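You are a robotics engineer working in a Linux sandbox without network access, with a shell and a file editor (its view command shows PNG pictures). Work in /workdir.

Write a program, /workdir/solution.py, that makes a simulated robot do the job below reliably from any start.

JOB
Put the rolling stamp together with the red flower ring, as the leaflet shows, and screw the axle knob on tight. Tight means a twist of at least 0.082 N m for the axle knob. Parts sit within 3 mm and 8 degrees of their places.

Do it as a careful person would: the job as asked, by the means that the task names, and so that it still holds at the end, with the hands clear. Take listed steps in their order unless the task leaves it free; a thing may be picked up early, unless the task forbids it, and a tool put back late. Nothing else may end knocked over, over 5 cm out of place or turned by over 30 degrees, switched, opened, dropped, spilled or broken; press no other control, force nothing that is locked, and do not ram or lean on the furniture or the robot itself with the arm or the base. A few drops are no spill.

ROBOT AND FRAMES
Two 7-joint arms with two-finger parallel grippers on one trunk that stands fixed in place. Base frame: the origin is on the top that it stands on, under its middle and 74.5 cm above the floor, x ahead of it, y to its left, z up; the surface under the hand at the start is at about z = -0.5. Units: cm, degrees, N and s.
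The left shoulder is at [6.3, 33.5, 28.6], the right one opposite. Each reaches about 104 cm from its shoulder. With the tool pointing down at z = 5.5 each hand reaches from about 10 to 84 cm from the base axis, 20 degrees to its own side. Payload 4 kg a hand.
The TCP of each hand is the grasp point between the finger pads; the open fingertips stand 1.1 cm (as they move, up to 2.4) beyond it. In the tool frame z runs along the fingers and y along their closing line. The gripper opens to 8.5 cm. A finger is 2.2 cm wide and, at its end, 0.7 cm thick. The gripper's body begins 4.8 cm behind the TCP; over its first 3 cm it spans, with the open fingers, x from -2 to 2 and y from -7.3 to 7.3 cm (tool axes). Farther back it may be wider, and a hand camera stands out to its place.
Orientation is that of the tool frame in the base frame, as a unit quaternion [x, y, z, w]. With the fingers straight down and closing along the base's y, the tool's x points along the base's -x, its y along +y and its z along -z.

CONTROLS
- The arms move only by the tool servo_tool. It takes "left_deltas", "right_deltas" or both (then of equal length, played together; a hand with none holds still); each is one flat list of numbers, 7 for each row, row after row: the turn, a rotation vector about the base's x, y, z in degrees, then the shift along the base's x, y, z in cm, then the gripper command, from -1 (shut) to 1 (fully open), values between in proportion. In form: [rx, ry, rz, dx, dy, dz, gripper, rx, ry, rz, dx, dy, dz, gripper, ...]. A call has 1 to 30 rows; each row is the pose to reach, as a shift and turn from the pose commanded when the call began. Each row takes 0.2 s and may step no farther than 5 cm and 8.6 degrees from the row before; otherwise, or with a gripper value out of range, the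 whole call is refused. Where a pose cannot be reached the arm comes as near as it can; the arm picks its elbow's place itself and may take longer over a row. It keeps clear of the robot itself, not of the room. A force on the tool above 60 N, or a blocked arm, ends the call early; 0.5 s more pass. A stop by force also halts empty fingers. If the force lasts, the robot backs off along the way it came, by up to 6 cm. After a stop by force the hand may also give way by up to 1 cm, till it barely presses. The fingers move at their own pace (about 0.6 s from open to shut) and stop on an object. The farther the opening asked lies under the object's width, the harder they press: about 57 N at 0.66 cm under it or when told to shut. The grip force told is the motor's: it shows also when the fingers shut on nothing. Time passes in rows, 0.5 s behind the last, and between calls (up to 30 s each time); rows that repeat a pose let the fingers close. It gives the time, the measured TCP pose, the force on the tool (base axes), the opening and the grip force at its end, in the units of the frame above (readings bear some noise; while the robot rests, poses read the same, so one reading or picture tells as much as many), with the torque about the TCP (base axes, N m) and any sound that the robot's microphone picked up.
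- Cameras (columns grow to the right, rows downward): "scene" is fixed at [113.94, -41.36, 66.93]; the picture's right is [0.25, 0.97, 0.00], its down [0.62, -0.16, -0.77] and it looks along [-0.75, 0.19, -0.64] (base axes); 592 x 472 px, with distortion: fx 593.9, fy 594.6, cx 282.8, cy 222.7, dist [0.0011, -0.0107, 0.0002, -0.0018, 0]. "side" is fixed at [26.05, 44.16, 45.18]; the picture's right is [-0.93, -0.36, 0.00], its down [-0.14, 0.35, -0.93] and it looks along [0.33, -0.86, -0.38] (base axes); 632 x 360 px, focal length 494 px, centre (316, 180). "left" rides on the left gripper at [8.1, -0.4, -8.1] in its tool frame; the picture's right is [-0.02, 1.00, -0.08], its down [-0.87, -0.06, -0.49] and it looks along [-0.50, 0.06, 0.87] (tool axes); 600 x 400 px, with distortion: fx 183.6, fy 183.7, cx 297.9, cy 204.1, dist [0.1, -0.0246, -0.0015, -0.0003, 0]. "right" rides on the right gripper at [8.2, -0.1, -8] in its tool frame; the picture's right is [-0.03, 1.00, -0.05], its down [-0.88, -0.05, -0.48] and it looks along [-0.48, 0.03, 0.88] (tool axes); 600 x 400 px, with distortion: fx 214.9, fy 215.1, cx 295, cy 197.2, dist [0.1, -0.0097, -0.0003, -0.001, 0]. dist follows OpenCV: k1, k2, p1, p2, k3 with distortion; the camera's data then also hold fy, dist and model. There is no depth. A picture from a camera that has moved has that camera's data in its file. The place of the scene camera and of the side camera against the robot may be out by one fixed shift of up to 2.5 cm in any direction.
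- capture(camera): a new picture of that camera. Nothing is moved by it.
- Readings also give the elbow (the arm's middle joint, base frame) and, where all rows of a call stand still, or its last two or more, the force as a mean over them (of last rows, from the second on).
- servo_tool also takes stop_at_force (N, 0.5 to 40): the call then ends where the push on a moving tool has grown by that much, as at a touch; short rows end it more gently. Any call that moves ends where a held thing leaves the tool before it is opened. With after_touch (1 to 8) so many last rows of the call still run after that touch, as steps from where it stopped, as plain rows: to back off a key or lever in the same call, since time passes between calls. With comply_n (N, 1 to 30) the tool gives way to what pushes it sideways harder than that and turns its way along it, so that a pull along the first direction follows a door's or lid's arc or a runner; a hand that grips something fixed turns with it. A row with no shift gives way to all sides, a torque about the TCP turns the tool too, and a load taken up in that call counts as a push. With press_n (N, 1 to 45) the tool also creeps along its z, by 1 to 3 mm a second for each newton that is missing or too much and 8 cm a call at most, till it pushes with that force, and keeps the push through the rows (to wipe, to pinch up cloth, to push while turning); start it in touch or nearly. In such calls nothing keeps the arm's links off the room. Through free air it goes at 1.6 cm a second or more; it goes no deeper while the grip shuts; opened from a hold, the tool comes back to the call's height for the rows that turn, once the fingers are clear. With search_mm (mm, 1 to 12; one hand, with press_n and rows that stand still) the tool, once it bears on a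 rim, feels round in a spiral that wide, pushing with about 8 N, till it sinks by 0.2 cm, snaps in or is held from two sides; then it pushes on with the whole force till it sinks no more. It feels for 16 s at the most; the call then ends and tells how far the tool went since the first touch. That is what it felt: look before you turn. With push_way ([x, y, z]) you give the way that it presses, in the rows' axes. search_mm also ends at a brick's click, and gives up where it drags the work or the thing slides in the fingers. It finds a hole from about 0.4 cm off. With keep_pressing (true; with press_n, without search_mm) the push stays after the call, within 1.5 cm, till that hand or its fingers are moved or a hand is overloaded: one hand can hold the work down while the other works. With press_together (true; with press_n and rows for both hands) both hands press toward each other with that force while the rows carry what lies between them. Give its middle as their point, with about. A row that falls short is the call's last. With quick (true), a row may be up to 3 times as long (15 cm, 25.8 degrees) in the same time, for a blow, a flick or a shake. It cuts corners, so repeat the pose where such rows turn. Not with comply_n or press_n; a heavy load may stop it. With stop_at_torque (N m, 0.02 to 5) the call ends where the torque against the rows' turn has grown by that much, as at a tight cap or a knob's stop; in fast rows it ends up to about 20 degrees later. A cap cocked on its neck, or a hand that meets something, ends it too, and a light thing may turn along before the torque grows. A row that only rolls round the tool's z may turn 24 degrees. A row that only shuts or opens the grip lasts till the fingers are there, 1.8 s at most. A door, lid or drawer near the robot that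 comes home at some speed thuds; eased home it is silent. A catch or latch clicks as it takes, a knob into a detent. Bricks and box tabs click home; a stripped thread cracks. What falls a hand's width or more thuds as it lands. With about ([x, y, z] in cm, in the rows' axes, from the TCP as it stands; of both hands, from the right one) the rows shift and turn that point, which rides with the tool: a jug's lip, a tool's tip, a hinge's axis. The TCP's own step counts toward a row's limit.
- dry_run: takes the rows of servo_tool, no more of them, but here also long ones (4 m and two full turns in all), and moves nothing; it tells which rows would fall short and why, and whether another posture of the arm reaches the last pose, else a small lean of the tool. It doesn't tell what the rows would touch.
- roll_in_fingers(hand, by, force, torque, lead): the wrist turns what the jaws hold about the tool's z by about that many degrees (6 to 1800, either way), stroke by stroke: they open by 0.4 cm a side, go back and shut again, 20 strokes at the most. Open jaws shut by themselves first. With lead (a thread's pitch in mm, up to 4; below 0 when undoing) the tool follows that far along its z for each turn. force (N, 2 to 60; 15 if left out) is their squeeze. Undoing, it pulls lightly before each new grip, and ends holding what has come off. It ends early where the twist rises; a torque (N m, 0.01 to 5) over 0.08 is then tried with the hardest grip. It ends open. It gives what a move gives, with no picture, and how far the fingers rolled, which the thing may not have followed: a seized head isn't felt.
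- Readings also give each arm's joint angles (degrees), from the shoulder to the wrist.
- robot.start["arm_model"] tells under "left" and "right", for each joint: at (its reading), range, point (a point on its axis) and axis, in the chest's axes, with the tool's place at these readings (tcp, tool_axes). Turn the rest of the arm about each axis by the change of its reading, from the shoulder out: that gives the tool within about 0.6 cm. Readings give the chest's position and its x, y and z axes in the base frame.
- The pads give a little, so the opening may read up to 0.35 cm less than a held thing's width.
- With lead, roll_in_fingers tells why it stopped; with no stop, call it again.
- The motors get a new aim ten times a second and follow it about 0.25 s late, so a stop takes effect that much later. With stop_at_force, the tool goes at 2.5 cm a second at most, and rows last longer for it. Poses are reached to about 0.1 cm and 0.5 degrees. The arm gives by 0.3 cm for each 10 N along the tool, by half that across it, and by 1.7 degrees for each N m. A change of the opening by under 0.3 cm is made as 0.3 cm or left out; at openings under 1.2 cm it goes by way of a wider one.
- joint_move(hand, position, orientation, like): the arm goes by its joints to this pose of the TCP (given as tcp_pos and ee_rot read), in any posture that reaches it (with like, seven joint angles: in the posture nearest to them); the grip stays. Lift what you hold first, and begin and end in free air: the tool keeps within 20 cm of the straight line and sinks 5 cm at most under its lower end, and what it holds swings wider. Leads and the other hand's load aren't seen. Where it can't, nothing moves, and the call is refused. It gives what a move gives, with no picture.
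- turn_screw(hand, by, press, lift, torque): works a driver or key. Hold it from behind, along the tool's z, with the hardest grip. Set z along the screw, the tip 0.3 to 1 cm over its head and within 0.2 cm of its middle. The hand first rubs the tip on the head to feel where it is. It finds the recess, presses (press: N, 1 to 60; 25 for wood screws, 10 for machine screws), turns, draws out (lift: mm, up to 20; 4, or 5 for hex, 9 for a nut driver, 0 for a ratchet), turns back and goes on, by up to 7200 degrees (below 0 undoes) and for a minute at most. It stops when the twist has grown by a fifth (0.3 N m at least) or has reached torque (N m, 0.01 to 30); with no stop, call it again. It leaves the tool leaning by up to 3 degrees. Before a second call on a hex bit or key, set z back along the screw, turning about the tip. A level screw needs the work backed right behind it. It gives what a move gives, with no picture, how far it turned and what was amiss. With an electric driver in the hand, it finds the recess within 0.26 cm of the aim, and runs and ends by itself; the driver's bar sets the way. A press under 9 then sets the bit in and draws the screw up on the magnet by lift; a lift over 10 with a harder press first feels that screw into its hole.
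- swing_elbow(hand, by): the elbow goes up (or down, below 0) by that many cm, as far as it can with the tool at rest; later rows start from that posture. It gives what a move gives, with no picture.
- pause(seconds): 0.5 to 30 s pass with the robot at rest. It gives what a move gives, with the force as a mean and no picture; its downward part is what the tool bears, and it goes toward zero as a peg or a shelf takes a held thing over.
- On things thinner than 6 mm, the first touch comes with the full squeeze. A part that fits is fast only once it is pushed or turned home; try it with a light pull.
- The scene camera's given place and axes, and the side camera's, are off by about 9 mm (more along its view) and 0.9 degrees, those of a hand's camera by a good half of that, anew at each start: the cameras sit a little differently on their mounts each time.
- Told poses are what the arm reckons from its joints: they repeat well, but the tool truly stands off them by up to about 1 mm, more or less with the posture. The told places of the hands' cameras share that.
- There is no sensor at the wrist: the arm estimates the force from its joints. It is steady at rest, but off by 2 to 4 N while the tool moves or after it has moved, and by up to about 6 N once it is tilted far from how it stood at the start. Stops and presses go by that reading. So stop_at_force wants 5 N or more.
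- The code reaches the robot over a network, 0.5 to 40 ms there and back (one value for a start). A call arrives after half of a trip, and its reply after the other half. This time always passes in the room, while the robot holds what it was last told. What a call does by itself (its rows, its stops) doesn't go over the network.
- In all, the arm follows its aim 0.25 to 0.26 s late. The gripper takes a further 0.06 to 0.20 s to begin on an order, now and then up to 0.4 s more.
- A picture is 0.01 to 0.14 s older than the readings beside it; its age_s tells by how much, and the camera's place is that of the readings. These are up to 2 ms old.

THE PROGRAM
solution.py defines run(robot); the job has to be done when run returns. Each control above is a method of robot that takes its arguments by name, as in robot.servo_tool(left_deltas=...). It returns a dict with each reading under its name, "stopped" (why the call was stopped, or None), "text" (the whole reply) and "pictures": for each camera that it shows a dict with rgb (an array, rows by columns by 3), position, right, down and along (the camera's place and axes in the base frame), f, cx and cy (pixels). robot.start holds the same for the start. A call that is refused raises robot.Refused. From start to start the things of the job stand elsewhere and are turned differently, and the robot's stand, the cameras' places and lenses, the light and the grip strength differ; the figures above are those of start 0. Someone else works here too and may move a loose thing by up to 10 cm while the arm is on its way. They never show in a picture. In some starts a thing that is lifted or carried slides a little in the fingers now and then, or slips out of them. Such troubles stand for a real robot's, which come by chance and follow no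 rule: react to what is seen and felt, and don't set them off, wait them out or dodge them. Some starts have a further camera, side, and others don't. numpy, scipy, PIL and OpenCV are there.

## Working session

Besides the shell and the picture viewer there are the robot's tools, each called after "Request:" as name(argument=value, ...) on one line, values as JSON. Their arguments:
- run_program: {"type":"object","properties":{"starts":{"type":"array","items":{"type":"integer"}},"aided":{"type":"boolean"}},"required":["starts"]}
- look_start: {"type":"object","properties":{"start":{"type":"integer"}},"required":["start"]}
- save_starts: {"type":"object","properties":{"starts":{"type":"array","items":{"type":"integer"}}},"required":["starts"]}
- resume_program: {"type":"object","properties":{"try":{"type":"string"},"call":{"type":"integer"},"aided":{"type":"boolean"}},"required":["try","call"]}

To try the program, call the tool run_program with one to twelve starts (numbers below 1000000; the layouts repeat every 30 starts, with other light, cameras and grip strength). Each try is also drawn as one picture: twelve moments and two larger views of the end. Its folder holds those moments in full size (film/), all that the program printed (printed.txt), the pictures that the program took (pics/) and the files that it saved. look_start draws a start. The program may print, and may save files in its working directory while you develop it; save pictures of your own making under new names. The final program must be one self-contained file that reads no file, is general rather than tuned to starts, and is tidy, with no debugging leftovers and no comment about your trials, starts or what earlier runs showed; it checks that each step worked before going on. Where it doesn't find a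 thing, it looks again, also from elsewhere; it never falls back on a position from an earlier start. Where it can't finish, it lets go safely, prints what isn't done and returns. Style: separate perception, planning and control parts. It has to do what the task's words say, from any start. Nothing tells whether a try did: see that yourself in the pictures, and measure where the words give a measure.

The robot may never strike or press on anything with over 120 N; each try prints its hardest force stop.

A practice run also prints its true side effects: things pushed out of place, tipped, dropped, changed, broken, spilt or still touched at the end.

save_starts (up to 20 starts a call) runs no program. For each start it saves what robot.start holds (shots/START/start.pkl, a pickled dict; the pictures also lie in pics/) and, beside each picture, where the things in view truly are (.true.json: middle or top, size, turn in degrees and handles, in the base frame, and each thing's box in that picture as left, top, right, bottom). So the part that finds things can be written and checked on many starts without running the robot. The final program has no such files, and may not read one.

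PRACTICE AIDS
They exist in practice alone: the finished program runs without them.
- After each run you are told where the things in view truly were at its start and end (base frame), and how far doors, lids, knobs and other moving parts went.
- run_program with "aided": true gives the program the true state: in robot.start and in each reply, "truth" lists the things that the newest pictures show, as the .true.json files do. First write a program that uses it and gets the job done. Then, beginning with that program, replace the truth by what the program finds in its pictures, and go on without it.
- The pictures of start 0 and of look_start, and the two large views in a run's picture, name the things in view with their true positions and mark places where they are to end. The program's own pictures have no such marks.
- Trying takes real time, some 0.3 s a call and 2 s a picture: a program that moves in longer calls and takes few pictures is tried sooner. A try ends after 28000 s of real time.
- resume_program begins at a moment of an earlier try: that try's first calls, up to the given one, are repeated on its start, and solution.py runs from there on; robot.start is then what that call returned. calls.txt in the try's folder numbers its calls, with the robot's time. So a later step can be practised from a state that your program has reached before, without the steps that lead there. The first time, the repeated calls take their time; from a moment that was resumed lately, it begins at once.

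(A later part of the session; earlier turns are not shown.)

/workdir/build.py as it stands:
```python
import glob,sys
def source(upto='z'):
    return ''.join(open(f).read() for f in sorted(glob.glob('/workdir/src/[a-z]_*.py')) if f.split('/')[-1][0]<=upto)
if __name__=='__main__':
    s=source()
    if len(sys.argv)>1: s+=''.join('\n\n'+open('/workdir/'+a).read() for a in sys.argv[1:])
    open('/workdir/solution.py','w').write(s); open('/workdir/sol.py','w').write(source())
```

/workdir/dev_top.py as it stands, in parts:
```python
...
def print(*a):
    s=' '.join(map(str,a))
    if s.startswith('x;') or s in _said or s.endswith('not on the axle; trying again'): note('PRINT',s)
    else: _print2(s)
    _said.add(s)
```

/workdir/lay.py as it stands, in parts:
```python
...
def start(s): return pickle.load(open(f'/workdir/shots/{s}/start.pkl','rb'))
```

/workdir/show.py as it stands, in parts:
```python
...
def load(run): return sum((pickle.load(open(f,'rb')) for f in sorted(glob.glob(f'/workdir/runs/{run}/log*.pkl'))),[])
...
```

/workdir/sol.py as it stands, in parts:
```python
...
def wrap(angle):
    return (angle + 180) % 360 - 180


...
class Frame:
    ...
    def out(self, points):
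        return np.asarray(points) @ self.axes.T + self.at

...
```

```bash
cd /workdir && export OMP_NUM_THREADS=1 && cat > t46.py <<'EOF'
from show import *
for d in sorted(glob.glob('runs/%s*'%sys.argv[1])):
    L=load(d[5:]); out=[]
    for e in L[-7:]:
        T=e['truth']
        if 'axle knob' in T and 'roller handle' in T and 'axle knob' in e['stacked']:
            k,h=T['axle knob'],T['roller handle']
            out.append('%d: est %.2f z %.2f yaw %.0f'%(e['n'],e['stacked']['axle knob'],k['foot_top_z'][0]-h['foot_top_z'][0],wrap(k['yaw']-h['yaw'])))
    print(d[9:],' | '.join(out[-4:]))
EOF
python t46.py 045; sed -n '/^26[0-9] /,$p' runs/045_start162/trace.txt | cut -c1-170 | head -40
```

```text
start153 213: est 6.65 z 6.60 yaw 159 | 218: est 6.65 z 6.60 yaw 159 | 285: est 5.89 z 5.90 yaw 161 | 299: est 5.89 z 5.90 yaw 162
start158 179: est 6.65 z 6.60 yaw -82 | 238: est 6.06 z 6.00 yaw 8 | 257: est 5.91 z 5.90 yaw -57 | 271: est 5.90 z 5.90 yaw -81
start159 165: est 6.65 z 6.60 yaw -101 | 170: est 6.65 z 6.60 yaw -101 | 240: est 5.90 z 5.90 yaw -95 | 254: est 5.90 z 5.90 yaw -96
start160 165: est 6.65 z 6.60 yaw 56 | 170: est 6.65 z 6.60 yaw 57 | 236: est 5.90 z 5.90 yaw 60 | 250: est 5.90 z 5.90 yaw 60
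start161 188: est 6.65 z 6.60 yaw 15 | 193: est 6.65 z 6.60 yaw 15 | 272: est 5.90 z 5.90 yaw 19 | 286: est 5.90 z 5.90 yaw 18
start162 240: est 6.13 z 6.10 yaw -9 | 250: est 6.08 z 6.00 yaw -159 | 276: est 5.85 z 5.90 yaw 54 | 290: est 5.85 z 5.90 yaw 54
start163 181: est 6.65 z 6.70 yaw -164 | 186: est 6.65 z 6.70 yaw -164 | 260: est 5.86 z 5.90 yaw -160 | 274: est 5.86 z 5.90 yaw -162
start164 195: est 6.65 z 6.60 yaw 60 | 200: est 6.65 z 6.60 yaw 59 | 267: est 5.90 z 5.90 yaw 65 | 281: est 5.90 z 5.90 yaw 62
start165 228: est 6.65 z 6.60 yaw -67 | 233: est 6.65 z 6.60 yaw -67 | 300: est 5.89 z 5.80 yaw -64 | 314: est 5.89 z 5.80 yaw -64
start166 187: est 6.65 z 6.70 yaw -135 | 192: est 6.65 z 6.70 yaw -135 | 272: est 5.89 z 5.90 yaw -132 | 286: est 5.89 z 5.90 yaw -131
start167 269: est 6.13 z 6.10 yaw 32 | 279: est 6.12 z 6.10 yaw -2 | 305: est 5.90 z 5.90 yaw 85 | 319: est 5.90 z 5.90 yaw 83
start168 170: est 6.65 z 6.70 yaw 57 | 175: est 6.65 z 6.70 yaw 58 | 246: est 5.85 z 5.90 yaw 58 | 260: est 5.85 z 5.90 yaw 57
260 l t 485.6 ['turn_knob', 'set_jaws'] [47.15, 27.4, 9.21] F [-0.9, -1.4, -0.4] T -0.11 el 64.43 w 3.76 0.1  
   TURN twist 0 height 5.97
261 l t 488.6 ['screw_home', 'turn_knob'] [47.13, 27.39, 9.22] F [0.5, 0.6, -0.2] T -0.15 el 63.71 w 3.76 0.0  
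262 l t 490.4 ['close_on', 'set_jaws'] [47.16, 27.37, 9.23] F [0.1, 0.5, 0.0] T -0.12 el 63.71 w 2.76 19.6  
263 l t 495.3 ['screw_home', 'turn_knob'] [47.2, 27.49, 9.2] F [0.4, 2.6, 0.2] T -0.23 el 64.29 w 2.76 19.8  
264 l t 496.6 ['turn_knob', 'set_jaws'] [47.12, 27.4, 9.19] F [1.6, -1.0, 0.3] T 0.02 el 64.39 w 3.76 0.0  
   TURN twist 0 height 5.92
265 l t 499.6 ['screw_home', 'turn_knob'] [47.17, 27.4, 9.13] F [1.9, -2.1, -0.8] T 0.03 el 63.49 w 3.76 0.1  
266 l t 501.1 ['close_on', 'set_jaws'] [47.17, 27.39, 9.14] F [1.3, -1.7, -0.8] T 0.06 el 63.49 w 2.76 20.2  
267 l t 506.1 ['screw_home', 'turn_knob'] [47.19, 27.48, 9.18] F [1.4, 0.6, -0.1] T 0.14 el 64.4 w 2.76 18.9  
268 l t 507.4 ['turn_knob', 'set_jaws'] [47.18, 27.45, 9.18] F [-1.7, -1.4, 0.1] T 0.02 el 64.4 w 3.8 0.0  
   TURN twist 0 height 5.87
269 l t 510.4 ['screw_home', 'turn_knob'] [47.14, 27.5, 9.08] F [-0.2, -2.7, -2.0] T -0.02 el 63.2 w 3.8 0.1  
270 l t 512.1 ['close_on', 'set_jaws'] [47.17, 27.47, 9.1] F [-0.2, -2.2, -1.8] T -0.05 el 63.3 w 2.8 20.7  
271 l t 519.0 ['screw_home', 'turn_knob'] [47.22, 27.43, 9.11] F [2.4, 0.2, -0.7] T -0.02 el 64.51 w 2.8 20.5  
272 l t 520.3 ['turn_knob', 'set_jaws'] [47.18, 27.4, 9.09] F [1.0, -0.6, -1.0] T -0.22 el 64.38 w 3.8 0.0  
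   TURN twist 1 height 5.85
273 l t 521.3 ['screw_home', 'rise'] [47.12, 27.41, 10.63] F [1.2, -0.8, -1.8] T -0.22 el 65.11 w 3.8 0.0  
274 l t 522.2 ['screw_home', 'rise'] [47.15, 27.45, 12.58] F [1.2, -1.3, -1.0] T -0.14 el 65.81 w 3.8 0.1  
275 l t 525.7 ['look_from', 'travel'] [39.03, 26.35, 16.19] F [1.6, -1.5, -1.0] T -0.08 el 69.09 w 3.8 0.1  
276 pic ['screw_home', 'reach_knob', 'look_down_axle', 'look_from']
   axle (array([47.18, 27.41,  0.55]), np.float64(-112.0), array([-0.09, -0.08, -0.05]))
277 l t 528.0 ['reach_knob', 'travel'] [47.19, 27.46, 11.57] F [0.8, 1.1, -2.3] T -0.08 el 65.5 w 3.8 0.0  
278 l t 530.1 ['screw_home', 'reach_knob'] [47.15, 27.43, 9.1] F [-1.0, -0.7, -0.7] T 0.16 el 64.51 w 3.8 0.1  
279 l t 531.2 ['screw_home', 'turn_knob'] [47.16, 27.44, 9.12] F [-1.1, -0.6, -0.7] T 0.16 el 64.51 w 3.8 0.1  
280 l t 532.7 ['close_on', 'set_jaws'] [47.16, 27.44, 9.12] F [-1.0, -0.6, -0.6] T 0.16 el 64.51 w 2.8 20.1  
281 l t 534.2 ['screw_home', 'turn_knob'] [47.17, 27.46, 9.12] F [0.3, 0.3, -0.3] T 0.18 el 64.59 w 2.76 20.4  
282 l t 535.6 ['turn_knob', 'set_jaws'] [47.15, 27.43, 9.11] F [-0.7, -2.1, -0.9] T -0.08 el 64.59 w 3.8 0.0  
   TURN twist 1 height 5.85
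283 l t 536.5 ['tighten_knob', 'rise'] [47.15, 27.39, 10.57] F [0.1, -0.9, 0.3] T -0.23 el 65.18 w 3.8 0.0  
284 l t 537.4 ['tighten_knob', 'rise'] [47.14, 27.42, 12.55] F [-0.4, -1.3, -1.6] T -0.19 el 65.91 w 3.8 0.0  
285 l t 539.3 ['tighten_knob', 'travel'] [39.01, 26.3, 16.22] F [0.2, -1.3, -1.3] T -0.11 el 69.1 w 3.8 0.1  
286 r t 540.9 ['free_handle', 'set_jaws'] [41.45, 12.89, 3.81] F [-1.7, 1.4, -1.8] T -0.17 el 54.31 w 5.56 0.0  
287 r t 542.8 ['tighten_knob', 'free_handle'] [39.61, 8.11, 9.93] F [0.0, 0.6, -1.2] T -0.11 el 60.2 w 5.56 0.2  
288 r t 545.9 ['free_handle', 'travel'] [28.64, -7.6, 34.04] F [-2.0, 1.1, -0.3] T 0.02 el 70.51 w 5.56 0.0  
289 l t 547.5 ['look_from', 'travel'] [39.34, 24.99, 16.2] F [-0.9, -0.1, -2.0] T 0.01 el 69.01 w 3.8 0.0  
290 pic ['tighten_knob', 'sits', 'look_down_axle', 'look_from']
   axle (array([47.25, 27.37,  0.55]), np.float64(-112.0), array([-0.12, -0.02, -0.05]))
291 l t 549.6 ['sits', 'travel'] [47.24, 27.4, 12.1] F [1.0, -2.3, -2.1] T 0.05 el 65.69 w 1.4 0.0  
292 l t 550.5 ['tighten_knob', 'sits'] [47.23, 27.4, 12.11] F [0.9, -2.2, -2.2] T 0.04 el 65.69 w 1.4 0.0  
```

```bash
cd /workdir && grep -il "crack\|strip" runs/*/printed.txt runs/*/trace.txt runs/*/calls.txt 2>/dev/null | head; grep -l "roll_in_fingers" runs/*/calls.txt | head; for f in $(grep -l "7/1row" runs/*/printed.txt); do echo $f; tail -6 $f | cut -c1-200; done; for f in $(grep -l "roll_in_fingers" runs/*/calls.txt | head -3); do echo $f; grep roll_in $f | cut -c1-160 | tail -3; grep -i "roll\|twist" $(dirname $f)/printed.txt | cut -c1-330 | tail -4; done
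```

```text
runs/010_start9/calls.txt
runs/034_start99/printed.txt
7/1row/s1 0.12(0.15,0.00) 0.02(0.15,0.00) 0.09(0.00,0.00) 0.07(0.18,-0.00) 0.07(0.16,0.00) 0.04(0.21,0.00)
7/1row/s0 0.10(0.13,0.46) 0.04(-0.01,0.46) 0.08(0.15,0.23) -0.01(0.03,0.46) 0.11(0.05,0.00) 0.06(0.03,0.00)
6/6rows/s0 0.08(0.07,0.00) 0.08(0.09,0.00) 0.06(0.06,-0.00) 0.07(0.05,0.00) 0.04(-0.07,0.47) 0.05(0.17,-0.11)
4/8rows/s0 0.11(0.06,0.46) 0.11(0.06,0.00) 0.07(0.12,0.00) 0.10(0.07,0.46) 0.15(0.15,0.46) 0.12(0.21,0.00)
3/1row/s0 0.15(0.18,0.46) 0.15(0.18,0.46) 0.15(0.10,0.57) 0.12(0.22,0.68) 0.14(0.26,0.00) 0.13(0.12,0.00)
15/2rows/s0 -0.03S(0.05,-0.46) 0.42(0.32,0.57) 0.05S(0.07,0.00) 0.01S(0.11,0.00) 0.29(0.30,0.69) -0.09S(0.01,0.00)
runs/010_start9/calls.txt
130 262.4 s roll_in_fingers
132 264.4 s roll_in_fingers
134 266.5 s roll_in_fingers
roll t 264.4 p [57.55, 28.57, 10.61] F [0.8, 0.3, -1.8] T [-0.07, 0.14, 0.13] w 0.0 57.7 q [0.6, 39.7, -6.9, 89.0, 5.7, 50.8, 21.3] the jaws are shut, and hold nothing
    ['hardest press of base, trunk or arm so far: 60 N', 'stops so far: 1', 'fingers rolled: 0.0', 'strokes: 0', 'stopped: the jaws are shut, and hold nothing']
roll t 266.5 p [57.55, 28.57, 10.61] F [0.9, 0.5, -1.7] T [-0.1, 0.15, 0.11] w 0.0 57.7 q [0.6, 39.7, -6.9, 89.0, 5.7, 50.8, 21.3] the jaws are shut, and hold nothing
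    ['hardest press of base, trunk or arm so far: 60 N', 'stops so far: 1', 'fingers rolled: 0.0', 'strokes: 0', 'stopped: the jaws are shut, and hold nothing']
```

```bash
cd /workdir && export OMP_NUM_THREADS=1 && cat > t47.py <<'EOF'
from show import *
# knob's turn against the handle between the first look (on the axle's tip) and the end
for r in sys.argv[1:]:
  out=[]
  for d in sorted(glob.glob('runs/%s*'%r)):
    L=load(d[5:]); y=[]
    for e in L:
        T=e['truth']
        if 'axle knob' in T and 'roller handle' in T and e['stacked'] and 'axle knob' in e['stacked']:
            y.append((e['stacked']['axle knob'] if isinstance(e['stacked'],dict) else 0,T['axle knob']['yaw']-T['roller handle']['yaw']))
    if len(y)>2:
        y0=[b for a,b in y if a>6.64] or [y[0][1]]
        out.append('%s:%d,%d'%(d[14:],wrap(y[-2][1]-y0[-1]),wrap(y[-1][1]-y0[-1])))
  print(r,*out)
EOF
python t47.py 035 036 039 040 045
```

```text
035 103:-1,5 104:5,-1 105:3,2 106:0,4 107:1,6 108:0,4 109:7,3 110:0,0 111:7,5 112:2,3 113:10,11 99:8,5
036 114:0,4 115:5,6 116:2,3 121:6,4 123:0,0 126:-1,2 127:3,2 128:1,2 131:-1,5 136:5,4
039 122:0,6 135:2,5 137:4,2 138:5,5 139:0,4 140:-1,-1 141:-1,-1 142:4,7 143:11,13 144:0,3 6:0,0 78:0,0
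040 145:1,4 146:0,5 147:2,6 148:5,2 149:-1,2 150:3,4 151:4,5 152:4,4 153:6,5 154:2,5 155:-1,-1 157:2,4
045 153:2,3 158:25,1 159:6,5 160:3,3 161:4,3 162:0,0 163:4,2 164:6,3 165:3,3 166:3,4 167:6,4 168:0,-1
```

```bash
cd /workdir && python build.py && cp -r src src_045 && cmp solution.py sol.py && wc -l solution.py && md5sum solution.py && grep -n "print(\|^import\|^from" solution.py && tail -18 solution.py && ls runs | sed 's/.*start//' | sort -n | uniq | tail -3
```

```text
1733 solution.py
80bb832698481ceb584f14b2948fb438  solution.py
6:import contextlib
7:import copy
8:import itertools
9:from dataclasses import dataclass, field, replace
11:import cv2
12:import numpy as np
13:from scipy.ndimage import map_coordinates
14:from scipy.optimize import least_squares
15:from scipy.spatial.transform import Rotation
1341:                print(f'{trouble}; trying again')
1717:        print('The stamp is put together and its axle knob is tight.')
1730:        print(f'{trouble}. Not done: {", ".join(step[0] for step in steps)}.')
            raise Trouble('the axle knob sticks before it is home')
        print('The stamp is put together and its axle knob is tight.')


def run(robot):
    job = Job(robot)
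    steps = [('finding the board', job.find_table), ('finding the parts', job.survey),
             *((f'putting on the {part.name}', job.mount, part) for part in ASSEMBLY_ORDER),
             ('screwing the axle knob tight', job.tighten_knob)]
    try:
        while steps:
            job.attempt(*steps[0][1:])
            steps.pop(0)
    except Trouble as trouble:
        print(f'{trouble}. Not done: {", ".join(step[0] for step in steps)}.')
    if job.scene:
        with contextlib.suppress(Trouble):
            job.travel(job.worker, job.worker.limb.rest)
166
167
168
```

Request:
run_program(starts=[200,201,202,203,204,205,206,207,208,209,210,211])

```text
start 200: the program ran to its end; ended at 556 s after 287 calls; force stops 0; side effects: none; picture: runs/046_start200/film.png
truly, at the start (base frame, cm): roller handle middle [50.9, -27.2, 3.4], turned 21.0 degrees; spacer middle [55.8, -41.2, 0.6], turned -162.0 degrees; roller drum middle [39.8, -14.2, 1.6], turned -178.0 degrees; flower ring middle [70.5, -36.4, 1.4], turned -145.0 degrees; side disc middle [45.1, -10.2, 0.5], turned -60.0 degrees; axle knob middle [37.1, -36.1, 0.7], turned -113.0 degrees; dot ring middle [56.7, -49.4, 1.4], turned 137.0 degrees; project board middle [49.1, -32.7, -0.3], turned 137.0 degrees; rolling stamp leaflet middle [29.3, -52.4, 12.6], turned 131.0 degrees
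truly, at the end (base frame, cm): roller handle middle [44.8, -23.8, 3.4], turned 50.0 degrees; spacer middle [39.9, -29.7, 1.1], turned -178.0 degrees; roller drum middle [39.9, -29.6, 3.1], turned 128.0 degrees; flower ring middle [39.9, -29.7, 3.3], turned -168.0 degrees; side disc middle [39.9, -29.6, 5.3], turned -140.0 degrees; axle knob middle [39.8, -29.6, 6.6], turned -63.0 degrees; rolling stamp leaflet middle [29.3, -52.4, 12.6], turned 131.0 degrees; project board middle [49.1, -32.7, -0.3], turned 137.0 degrees; dot ring middle [56.7, -49.4, 1.4], turned 137.0 degrees
the side disc has slid in the fingers; trying again
the side disc is not on the axle; trying again
The stamp is put together and its axle knob is tight.

start 201: the program ran to its end; ended at 573 s after 309 calls; force stops 0; side effects: none; picture: runs/046_start201/film.png
truly, at the start (base frame, cm): roller handle middle [63.4, -19.8, 3.3], turned -165.0 degrees; spacer middle [49.7, -10.6, 0.4], turned 68.0 degrees; roller drum middle [39.1, -19.6, 1.5], turned 25.0 degrees; flower ring middle [51.3, -28.4, 1.2], turned -4.0 degrees; side disc middle [28.5, -14.2, 0.5], turned 67.0 degrees; axle knob middle [38.0, -29.4, 0.6], turned 139.0 degrees; rolling stamp leaflet middle [29.6, -47.9, 12.5], turned 134.0 degrees; project board middle [53.3, -26.2, -0.4], turned 139.0 degrees; dot ring middle [61.5, -42.7, 1.2], turned 139.0 degrees
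truly, at the end (base frame, cm): roller handle middle [60.4, -23.4, 3.3], turned 158.0 degrees; spacer middle [67.5, -26.3, 0.9], turned 31.0 degrees; roller drum middle [67.5, -26.3, 3.0], turned 34.0 degrees; flower ring middle [67.5, -26.4, 3.1], turned 20.0 degrees; side disc middle [67.5, -26.3, 5.1], turned 103.0 degrees; axle knob middle [67.5, -26.3, 6.5], turned 169.0 degrees; rolling stamp leaflet middle [30.9, -46.9, 12.5], turned 130.0 degrees; project board middle [53.3, -26.1, -0.4], turned 139.0 degrees; dot ring middle [61.5, -42.6, 1.2], turned 139.0 degrees
the right hand did not arrive (stopped in row 7 (right hand): the held thing left the tool; the commanded pose is now the measured one); trying again
the axle knob has slid in the fingers; trying again
The stamp is put together and its axle knob is tight.

start 202: the program ran to its end; ended at 36 s after 10 calls; force stops 1, the hardest at 62 N; side effects: none; picture: runs/046_start202/film.png
truly, at the start (base frame, cm): roller handle middle [64.4, -23.9, 3.1], turned 134.0 degrees; spacer middle [51.3, -4.3, 0.3], turned -63.0 degrees; roller drum middle [80.1, -27.3, 1.3], turned -179.0 degrees; flower ring middle [66.3, -15.0, 1.1], turned -3.0 degrees; side disc middle [38.3, -1.5, -0.3], turned 115.0 degrees; axle knob middle [52.7, -7.4, 0.4], turned 23.0 degrees; rolling stamp leaflet middle [35.5, -44.8, 12.3], turned 156.0 degrees; project board middle [61.1, -25.7, -0.6], turned 144.0 degrees
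truly, at the end (base frame, cm): roller handle middle [64.4, -23.9, 3.1], turned 134.0 degrees; spacer middle [51.3, -4.3, 0.3], turned -63.0 degrees; roller drum middle [80.1, -27.3, 1.3], turned -179.0 degrees; flower ring middle [66.3, -15.0, 1.1], turned -3.0 degrees; side disc middle [38.3, -1.5, -0.3], turned 115.0 degrees; axle knob middle [52.7, -7.4, 0.4], turned 23.0 degrees; rolling stamp leaflet middle [35.5, -44.8, 12.3], turned 156.0 degrees
the right arm refused a move (row 1 steps farther than a row can; nothing moved). Not done: finding the parts, putting on the spacer, putting on the drum, putting on the flower ring, putting on the side disc, putting on the axle knob, screwing the axle knob tight.

start 203: the program ran to its end; ended at 563 s after 293 calls; force stops 0; side effects: none; picture: runs/046_start203/film.png
truly, at the start (base frame, cm): roller handle middle [46.7, 45.0, 3.4], turned 99.0 degrees; spacer middle [50.5, 52.1, 0.5], turned 18.0 degrees; roller drum middle [27.3, 38.9, 1.6], turned 88.0 degrees; flower ring middle [61.8, 62.6, 1.3], turned -36.0 degrees; side disc middle [55.5, 35.9, 0.6], turned -66.0 degrees; axle knob middle [21.1, 30.0, 0.7], turned 90.0 degrees; project board middle [45.6, 40.3, -0.3], turned -150.0 degrees; dot ring middle [63.8, 42.8, 1.3], turned -150.0 degrees; rolling stamp leaflet middle [64.5, 16.4, 12.6], turned -157.0 degrees
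truly, at the end (base frame, cm): roller handle middle [42.8, 30.7, 3.4], turned -127.0 degrees; spacer middle [47.4, 36.8, 1.0], turned -2.0 degrees; roller drum middle [47.4, 36.8, 3.1], turned 102.0 degrees; flower ring middle [47.4, 36.8, 3.2], turned -64.0 degrees; side disc middle [47.4, 36.8, 5.2], turned -70.0 degrees; axle knob middle [47.4, 36.8, 6.5], turned 120.0 degrees; project board middle [45.6, 40.3, -0.3], turned -150.0 degrees; dot ring middle [63.8, 42.7, 1.3], turned -150.0 degrees
The stamp is put together and its axle knob is tight.

start 204: the program ran to its end; ended at 536 s after 268 calls; force stops 0; side effects: none; picture: runs/046_start204/film.png
truly, at the start (base frame, cm): roller handle middle [62.0, -36.2, 3.1], turned -155.0 degrees; spacer middle [69.1, -38.5, 0.3], turned 158.0 degrees; roller drum middle [74.0, -43.4, 1.3], turned -19.0 degrees; flower ring middle [51.2, -15.9, 1.1], turned 11.0 degrees; side disc middle [40.6, -37.4, 0.4], turned 42.0 degrees; axle knob middle [36.5, -8.2, 0.4], turned 119.0 degrees; rolling stamp leaflet middle [28.4, -52.4, 12.3], turned 129.0 degrees; dot ring middle [55.5, -48.5, 1.1], turned 132.0 degrees; project board middle [49.4, -31.2, -0.6], turned 132.0 degrees
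truly, at the end (base frame, cm): roller handle middle [56.0, -32.4, 3.1], turned 176.0 degrees; spacer middle [63.6, -32.9, 0.8], turned -153.0 degrees; roller drum middle [63.6, -33.0, 2.8], turned 33.0 degrees; flower ring middle [63.6, -33.0, 3.0], turned 33.0 degrees; side disc middle [63.6, -33.0, 5.0], turned 98.0 degrees; axle knob middle [63.6, -32.9, 6.3], turned 123.0 degrees; rolling stamp leaflet middle [28.4, -52.4, 12.3], turned 129.0 degrees; dot ring middle [55.5, -48.5, 1.1], turned 132.0 degrees
The stamp is put together and its axle knob is tight.

start 205: the program ran to its end; ended at 621 s after 325 calls; force stops 0; side effects: none; picture: runs/046_start205/film.png
truly, at the start (base frame, cm): roller handle middle [66.1, 36.1, 3.8], turned 133.0 degrees; spacer middle [50.5, 38.0, 0.9], turned 114.0 degrees; roller drum middle [49.8, 17.5, 2.0], turned 38.0 degrees; flower ring middle [38.4, 34.5, 1.7], turned -147.0 degrees; side disc middle [27.9, 22.2, 1.0], turned -156.0 degrees; axle knob middle [43.5, 24.5, 1.1], turned 31.0 degrees; rolling stamp leaflet middle [40.9, -6.5, 13.0], turned -164.0 degrees; project board middle [46.8, 25.1, 0.1], turned -172.0 degrees; dot ring middle [64.6, 20.7, 1.7], turned -172.0 degrees
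truly, at the end (base frame, cm): roller handle middle [62.7, 28.2, 3.8], turned -167.0 degrees; spacer middle [70.2, 30.0, 1.4], turned 157.0 degrees; roller drum middle [70.2, 30.0, 3.5], turned 120.0 degrees; flower ring middle [70.2, 29.9, 3.6], turned -100.0 degrees; side disc middle [70.2, 30.0, 5.6], turned -78.0 degrees; axle knob middle [70.2, 30.0, 7.0], turned 109.0 degrees; rolling stamp leaflet middle [40.9, -6.5, 13.0], turned -164.0 degrees; project board middle [46.8, 25.1, 0.1], turned -172.0 degrees
the left hand did not arrive (stopped in row 6 (left hand): the held thing left the tool; the commanded pose is now the measured one); trying again
the flower ring has slid in the fingers; trying again
The stamp is put together and its axle knob is tight.

start 206: the program ran to its end; ended at 544 s after 285 calls; force stops 0; side effects: none; picture: runs/046_start206/film.png
truly, at the start (base frame, cm): roller handle middle [59.7, 24.0, 3.9], turned 19.0 degrees; spacer middle [63.4, 4.2, 1.0], turned 78.0 degrees; roller drum middle [44.4, 25.8, 2.1], turned -131.0 degrees; flower ring middle [86.1, 5.8, 1.9], turned -157.0 degrees; side disc middle [38.5, 9.6, 1.1], turned -28.0 degrees; axle knob middle [81.1, 16.6, 1.2], turned 156.0 degrees; rolling stamp leaflet middle [57.1, -17.7, 13.1], turned -168.0 degrees; project board middle [62.0, 16.1, 0.2], turned 171.0 degrees
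truly, at the end (base frame, cm): roller handle middle [54.4, 14.7, 3.9], turned -72.0 degrees; spacer middle [51.9, 21.9, 1.5], turned 112.0 degrees; roller drum middle [51.9, 21.9, 3.6], turned -115.0 degrees; flower ring middle [51.9, 21.9, 3.8], turned -146.0 degrees; side disc middle [51.9, 21.9, 5.7], turned 13.0 degrees; axle knob middle [51.9, 21.9, 7.1], turned 174.0 degrees; rolling stamp leaflet middle [57.1, -17.7, 13.1], turned -168.0 degrees
The stamp is put together and its axle knob is tight.

start 207: the program ran to its end; ended at 525 s after 270 calls; force stops 0; side effects: none; picture: runs/046_start207/film.png
truly, at the start (base frame, cm): roller handle middle [43.0, 23.7, 3.9], turned -24.0 degrees; spacer middle [75.0, 23.2, 1.0], turned -119.0 degrees; roller drum middle [61.7, 21.8, 2.1], turned -34.0 degrees; flower ring middle [25.4, 25.3, 1.9], turned 140.0 degrees; side disc middle [26.7, 10.0, 1.1], turned -81.0 degrees; axle knob middle [63.3, 27.5, 1.2], turned 64.0 degrees; rolling stamp leaflet middle [47.7, -12.2, 13.1], turned -167.0 degrees; project board middle [48.7, 19.0, 0.2], turned -172.0 degrees; dot ring middle [66.5, 14.4, 1.9], turned -172.0 degrees
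truly, at the end (base frame, cm): roller handle middle [41.8, 21.9, 3.9], turned -41.0 degrees; spacer middle [36.0, 27.0, 1.5], turned -78.0 degrees; roller drum middle [36.1, 27.0, 3.6], turned 7.0 degrees; flower ring middle [36.1, 27.0, 3.8], turned -168.0 degrees; side disc middle [36.0, 27.0, 5.7], turned -4.0 degrees; axle knob middle [36.0, 26.9, 7.1], turned 105.0 degrees; rolling stamp leaflet middle [47.7, -12.2, 13.1], turned -167.0 degrees
The stamp is put together and its axle knob is tight.

start 208: the program ran to its end; ended at 546 s after 278 calls; force stops 0; side effects: none; picture: runs/046_start208/film.png
truly, at the start (base frame, cm): roller handle middle [41.6, 33.7, 3.8], turned 160.0 degrees; spacer middle [64.6, 41.5, 0.9], turned 62.0 degrees; roller drum middle [64.9, 29.1, 2.0], turned -134.0 degrees; flower ring middle [44.4, 18.7, 1.8], turned 136.0 degrees; side disc middle [52.4, 24.5, 1.0], turned -174.0 degrees; axle knob middle [25.4, 22.8, 1.1], turned -152.0 degrees; rolling stamp leaflet middle [46.2, -4.3, 13.0], turned -172.0 degrees; project board middle [50.1, 29.1, 0.1], turned -179.0 degrees; dot ring middle [67.2, 22.4, 1.8], turned -179.0 degrees
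truly, at the end (base frame, cm): roller handle middle [40.1, 27.1, 3.8], turned -158.0 degrees; spacer middle [47.2, 30.0, 1.4], turned 24.0 degrees; roller drum middle [47.2, 30.0, 3.5], turned -130.0 degrees; flower ring middle [47.1, 30.0, 3.7], turned 126.0 degrees; side disc middle [47.2, 30.0, 5.6], turned 166.0 degrees; axle knob middle [47.2, 30.0, 7.0], turned -120.0 degrees; rolling stamp leaflet middle [46.2, -4.3, 13.0], turned -172.0 degrees; project board middle [50.1, 29.1, 0.1], turned -179.0 degrees
The stamp is put together and its axle knob is tight.

start 209: the program ran to its end; ended at 547 s after 282 calls; force stops 0; side effects: none; picture: runs/046_start209/film.png
truly, at the start (base frame, cm): roller handle middle [47.2, 12.8, 3.8], turned 151.0 degrees; spacer middle [64.1, 3.6, 1.0], turned -172.0 degrees; roller drum middle [82.5, 13.8, 2.0], turned -172.0 degrees; flower ring middle [34.3, 27.4, 1.8], turned 110.0 degrees; side disc middle [51.2, 25.9, 1.1], turned 69.0 degrees; axle knob middle [67.8, 26.6, 1.1], turned 89.0 degrees; rolling stamp leaflet middle [52.1, -16.6, 13.0], turned -170.0 degrees; project board middle [59.6, 14.8, 0.1], turned 173.0 degrees; dot ring middle [75.6, 5.7, 1.8], turned 173.0 degrees
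truly, at the end (base frame, cm): roller handle middle [54.2, 12.8, 3.8], turned 161.0 degrees; spacer middle [61.5, 10.4, 1.5], turned 142.0 degrees; roller drum middle [61.5, 10.4, 3.5], turned 136.0 degrees; flower ring middle [61.5, 10.4, 3.7], turned 76.0 degrees; side disc middle [61.5, 10.4, 5.7], turned 4.0 degrees; axle knob middle [61.5, 10.4, 7.0], turned 40.0 degrees; rolling stamp leaflet middle [52.1, -16.6, 13.0], turned -170.0 degrees
the flower ring has slid in the fingers; trying again
The stamp is put together and its axle knob is tight.

start 210: the program ran to its end; ended at 627 s after 342 calls; force stops 0; side effects: none; picture: runs/046_start210/film.png
truly, at the start (base frame, cm): roller handle middle [52.4, -22.4, 3.5], turned 109.0 degrees; spacer middle [66.9, -46.3, 0.7], turned 84.0 degrees; roller drum middle [34.6, -14.4, 1.7], turned -53.0 degrees; flower ring middle [42.9, -33.2, 1.5], turned -170.0 degrees; side disc middle [25.9, -19.9, 0.8], turned 165.0 degrees; axle knob middle [67.2, -32.6, 0.8], turned -97.0 degrees; rolling stamp leaflet middle [33.9, -54.2, 12.7], turned 137.0 degrees; dot ring middle [57.4, -48.9, 1.5], turned 130.0 degrees; project board middle [51.9, -31.3, -0.2], turned 130.0 degrees
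truly, at the end (base frame, cm): roller handle middle [52.6, -22.5, 3.5], turned 108.0 degrees; spacer middle [55.0, -29.8, 1.2], turned 117.0 degrees; roller drum middle [55.0, -29.8, 3.2], turned -67.0 degrees; flower ring middle [55.0, -29.8, 3.4], turned -150.0 degrees; side disc middle [55.0, -29.8, 5.4], turned 163.0 degrees; axle knob middle [54.9, -29.8, 6.7], turned -83.0 degrees; rolling stamp leaflet middle [33.9, -54.2, 12.7], turned 137.0 degrees; dot ring middle [57.4, -48.9, 1.5], turned 130.0 degrees; project board middle [51.9, -31.3, -0.2], turned 130.0 degrees
The stamp is put together and its axle knob is tight.

start 211: the program ran to its end; ended at 546 s after 286 calls; force stops 0; side effects: none; picture: runs/046_start211/film.png
truly, at the start (base frame, cm): roller handle middle [55.0, -21.0, 3.9], turned -35.0 degrees; spacer middle [69.5, -9.8, 0.7], turned 68.0 degrees; roller drum middle [88.3, -22.8, 2.1], turned 16.0 degrees; flower ring middle [56.0, -6.7, 1.9], turned -5.0 degrees; side disc middle [40.8, -5.6, 1.2], turned 160.0 degrees; axle knob middle [51.1, 0.6, 1.2], turned -49.0 degrees; rolling stamp leaflet middle [45.9, -44.2, 13.1], turned 149.0 degrees; project board middle [60.5, -20.5, 0.2], turned 148.0 degrees; dot ring middle [71.2, -35.4, 1.9], turned 148.0 degrees
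truly, at the end (base frame, cm): roller handle middle [41.9, -15.5, 3.9], turned 161.0 degrees; spacer middle [49.1, -17.9, 1.6], turned 58.0 degrees; roller drum middle [49.1, -18.0, 3.6], turned 55.0 degrees; flower ring middle [49.1, -17.9, 3.8], turned -2.0 degrees; side disc middle [49.1, -17.9, 5.8], turned 150.0 degrees; axle knob middle [49.1, -18.0, 7.1], turned -41.0 degrees; rolling stamp leaflet middle [45.9, -44.2, 13.1], turned 149.0 degrees; project board middle [60.6, -20.4, 0.2], turned 148.0 degrees; dot ring middle [71.2, -35.4, 1.9], turned 148.0 degrees
The stamp is put together and its axle knob is tight.
```

View /workdir/runs/046_start202/film.png

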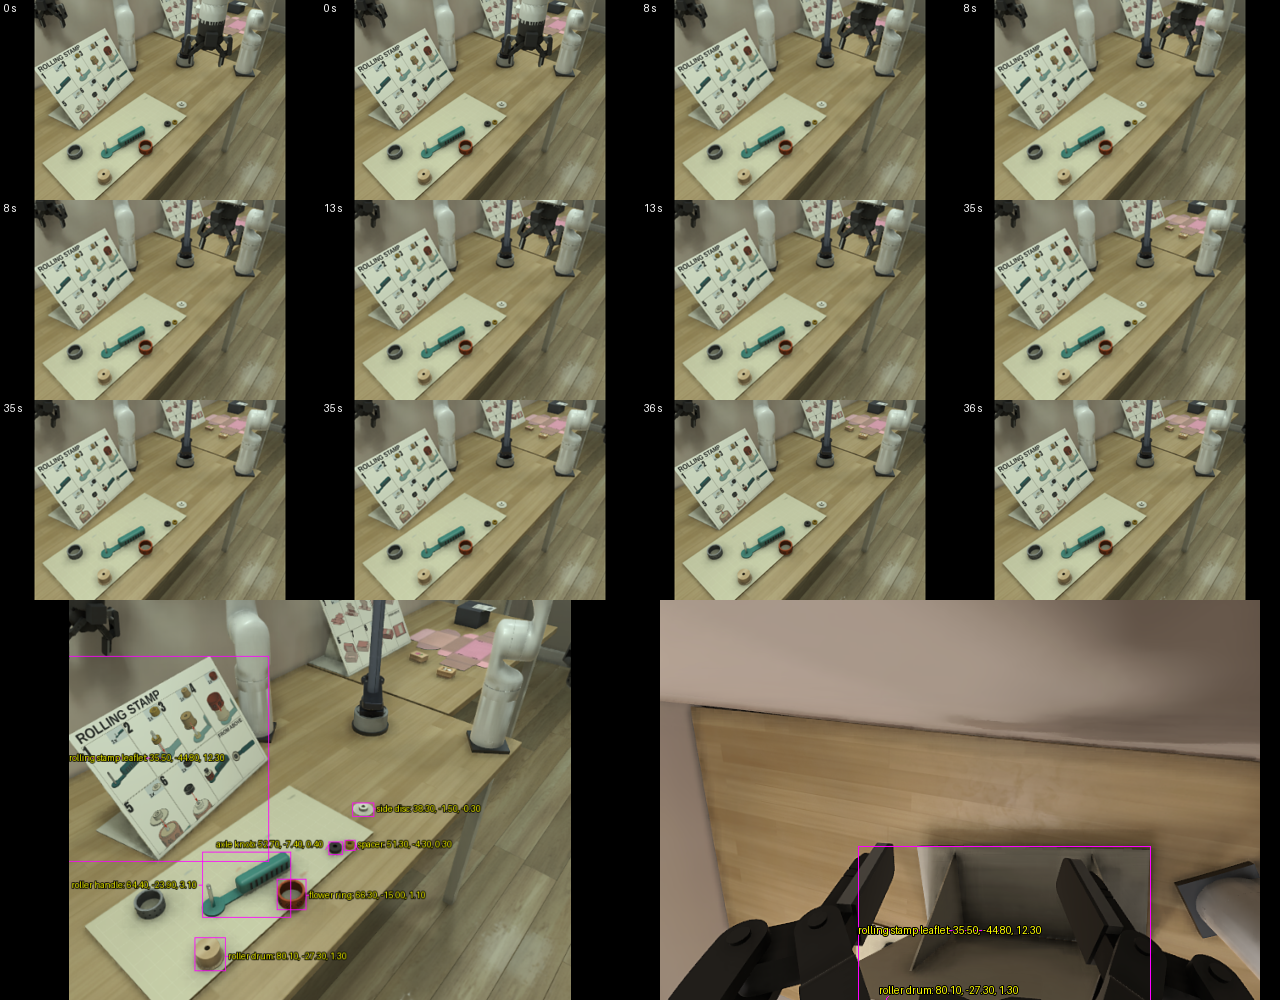

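```bash
cd /workdir && cat runs/046_start202/calls.txt; cat runs/046_start202/printed.txt; ls runs/046_start202 runs/046_start202/pics runs/046_start202/film
```

```text
1 7.8 s joint_move
2 8.8 s servo_tool
3 8.8 s capture
4 12.4 s joint_move
5 13.4 s servo_tool
6 13.4 s capture
7 35.3 s servo_tool
the right arm refused a move (row 1 steps farther than a row can; nothing moved). Not done: finding the parts, putting on the spacer, putting on the drum, putting on the flower ring, putting on the side disc, putting on the axle knob, screwing the axle knob tight.
runs/046_start202:
calls.txt
film
film.png
pics
printed.txt
solution.py

runs/046_start202/film:
00_0s.png
01_0s.png
02_8s.png
03_8s.png
04_8s.png
05_13s.png
06_13s.png
07_35s.png
08_35s.png
09_35s.png
10_36s.png
11_36s.png

runs/046_start202/pics:
000_left.json
000_left.png
000_right.json
000_right.png
000_scene.json
000_scene.png
000_side.json
000_side.png
004_left.json
004_left.png
008_right.json
008_right.png
```

```bash
cd /workdir && cat runs/046_start202/pics/000_right.json; echo; cat runs/046_start202/pics/008_right.json; echo; ls shots | sort -n | tr '\n' ' '; cat > solution.py <<'EOF'
def run(robot):
    print(robot.start.get('text'))
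EOF
```

```text
{"position": [15.2, -62.84, 38.04], "right": [-0.0723, 0.9971, -0.0228], "down": [0.9071, 0.0753, 0.4142], "along": [0.4147, 0.0094, -0.9099], "f": 227.3, "cx": 308.4, "cy": 194.9, "fy": 227.3, "dist": [0.0511, -0.0217, -0.0004, -0.0004, 0], "model": "radial", "age_s": 0.015}
{"position": [21.62, -69.45, 40.24], "right": [-0.8439, 0.483, -0.2334], "down": [0.4408, 0.8723, 0.2114], "along": [0.3058, 0.0755, -0.9492], "f": 227.3, "cx": 308.4, "cy": 194.9, "fy": 227.3, "dist": [0.0511, -0.0217, -0.0004, -0.0004, 0], "model": "radial", "age_s": 0.025}
0 1 2 3 4 5 6 7 8 9 10 11 12 13 14 15 16 17 18 19 20 21 22 23 24 25 26 27 28 29 30 31 32 33 34 35 36 37 38 39 78 79 81 84 85 89 90 91 92 94 96 97 98 99 100 101 102 103 104 105 106 107 108 109 110 111 112 113 114 115 116 121 122 123 126 127 128 131 135 136 
```

Request:
resume_program(try="046_start202", call=4)

```text
start 202: the program ran to its end; ended at 12 s after 0 calls; force stops 1, the hardest at 62 N; side effects: none; picture: runs/047_start202/film.png
truly, at the start (base frame, cm): roller handle middle [64.4, -23.9, 3.1], turned 134.0 degrees; spacer middle [51.3, -4.3, 0.3], turned -63.0 degrees; roller drum middle [80.1, -27.3, 1.3], turned -179.0 degrees; flower ring middle [66.3, -15.0, 1.1], turned -3.0 degrees; side disc middle [38.3, -1.5, -0.3], turned 115.0 degrees; axle knob middle [52.7, -7.4, 0.4], turned 23.0 degrees; rolling stamp leaflet middle [35.5, -44.8, 12.3], turned 156.0 degrees; project board middle [61.1, -25.7, -0.6], turned 144.0 degrees
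truly, at the end (base frame, cm): roller handle middle [64.4, -23.9, 3.1], turned 134.0 degrees; spacer middle [51.3, -4.3, 0.3], turned -63.0 degrees; roller drum middle [80.1, -27.3, 1.3], turned -179.0 degrees; flower ring middle [66.3, -15.0, 1.1], turned -3.0 degrees; side disc middle [38.3, -1.5, -0.3], turned 115.0 degrees; axle knob middle [52.7, -7.4, 0.4], turned 23.0 degrees; rolling stamp leaflet middle [35.5, -44.8, 12.3], turned 156.0 degrees
clock: 12.4
left_tcp_pos: [49.07, 7.4, 34.04]
left_ee_rot: [0.941, -0.261, 0.208, 0.055]
left_force: [-1.9, -0.2, 1.1]
left_torque: [-0.02, -0.07, 0.05]
left_gripper_width: 8.52
left_gripper_force: 0.1
left_joint angles: [35.4, 9.0, 5.6, 95.8, -1.3, 50.4, 1.5]
left_elbow: [11.69, 29.59, 70.11]
right_tcp_pos: [26.47, -65.44, 31.14]
right_ee_rot: [-0.439, 0.882, -0.168, -0.044]
right_force: [0.8, -0.3, 0.3]
right_torque: [0.29, 0.2, 0.02]
right_gripper_width: 8.52
right_gripper_force: 0.0
right_joint angles: [-60.2, -1.1, -9.4, 110.4, 11.0, 53.3, -81.4]
right_elbow: [5.1, -32.49, 70.6]
chest position: [0.02, -0.02, 28.58]
chest axes: [[1.0, -0.0002, 0.0], [0.0002, 1.0, 0.0], [0.0, 0.0, 1.0]]
stops so far: 1, the hardest at 62 N
stopped (right hand): the force on the tool passed its limit at 62 N (the readings are from after the stop); the commanded pose is now the measured one
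```

```bash
cd /workdir && python build.py && md5sum solution.py && python - <<'EOF'
import json,glob,numpy as np,os
rows={}
for d in sorted(glob.glob('runs/*_start*'))+glob.glob('shots/*'):
    try:
        s=int(d.split('start')[-1].split('/')[-1])
        out=[]
        for h,sy in(('left',33.5),('right',-33.5)):
            j=json.load(open(f'{d}/pics/000_{h}.json')); p=np.array(j['position'])+(8.1,0,-8.1)
            v=p[:2]-(6.3,sy); out+=[np.degrees(np.arctan2(v[1],v[0])),np.hypot(*v),p[2]]
        if s not in rows: rows[s]=out
    except Exception as e: pass
A=np.array(list(rows.values())); print(len(A)); np.set_printoptions(precision=0,suppress=True)
print(np.percentile(A,[0,5,25,50,75,95,100],axis=0))
for s in sorted(rows,key=lambda s:rows[s][3])[:10]: print(s,s%30,np.array(rows[s]))
for s in sorted(rows,key=lambda s:-rows[s][0])[:10]: print(s,s%30,np.array(rows[s]))
print([ (s,np.array(rows[s])) for s in rows if s%30==22])
EOF
```

```text
80bb832698481ceb584f14b2948fb438  solution.py
136
[[-50.  26.  25. -60.  26.  23.]
 [-41.  36.  25. -25.  35.  25.]
 [-34.  39.  28.  -1.  40.  27.]
 [ 16.  45.  31.  46.  46.  31.]
 [ 28.  50.  35.  50.  48.  33.]
 [ 37.  59.  36.  52.  51.  35.]
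 [ 39.  62.  36.  53.  58.  36.]]
202 22 [-32.  56.  32. -60.  34.  30.]
204 24 [-36.  59.  28. -40.  45.  28.]
114 24 [-36.  60.  31. -30.  35.  32.]
90 0 [-41.  52.  36. -28.  44.  34.]
210 0 [-50.  49.  26. -26.  39.  29.]
10 10 [-40.  52.  35. -25.  49.  26.]
38 8 [-39.  52.  36. -25.  35.  27.]
24 24 [-38.  62.  28. -25.  34.  34.]
144 24 [-46.  56.  35. -25.  37.  35.]
100 10 [-31.  57.  32. -25.  47.  25.]
113 23 [39. 42. 35. 53. 51. 23.]
3 3 [39. 46. 26. 51. 49. 34.]
85 25 [39. 47. 33. 47. 46. 31.]
77 17 [39. 46. 28. 46. 46. 29.]
17 17 [38. 45. 28. 53. 50. 32.]
36 6 [38. 47. 31. 43. 53. 26.]
139 19 [38. 46. 25. 51. 49. 33.]
34 4 [37. 47. 26. 45. 45. 27.]
126 6 [37. 43. 29. 48. 46. 34.]
14 14 [36. 46. 25. 52. 50. 28.]
[(82, array([-34.,  58.,  31.,   2.,  37.,  31.])), (112, array([-29.,  54.,  29., -11.,  39.,  35.])), (142, array([-32.,  45.,  25.,   8.,  29.,  35.])), (202, array([-32.,  56.,  32., -60.,  34.,  30.])), (22, array([-34.,  57.,  28., -12.,  38.,  25.]))]
```

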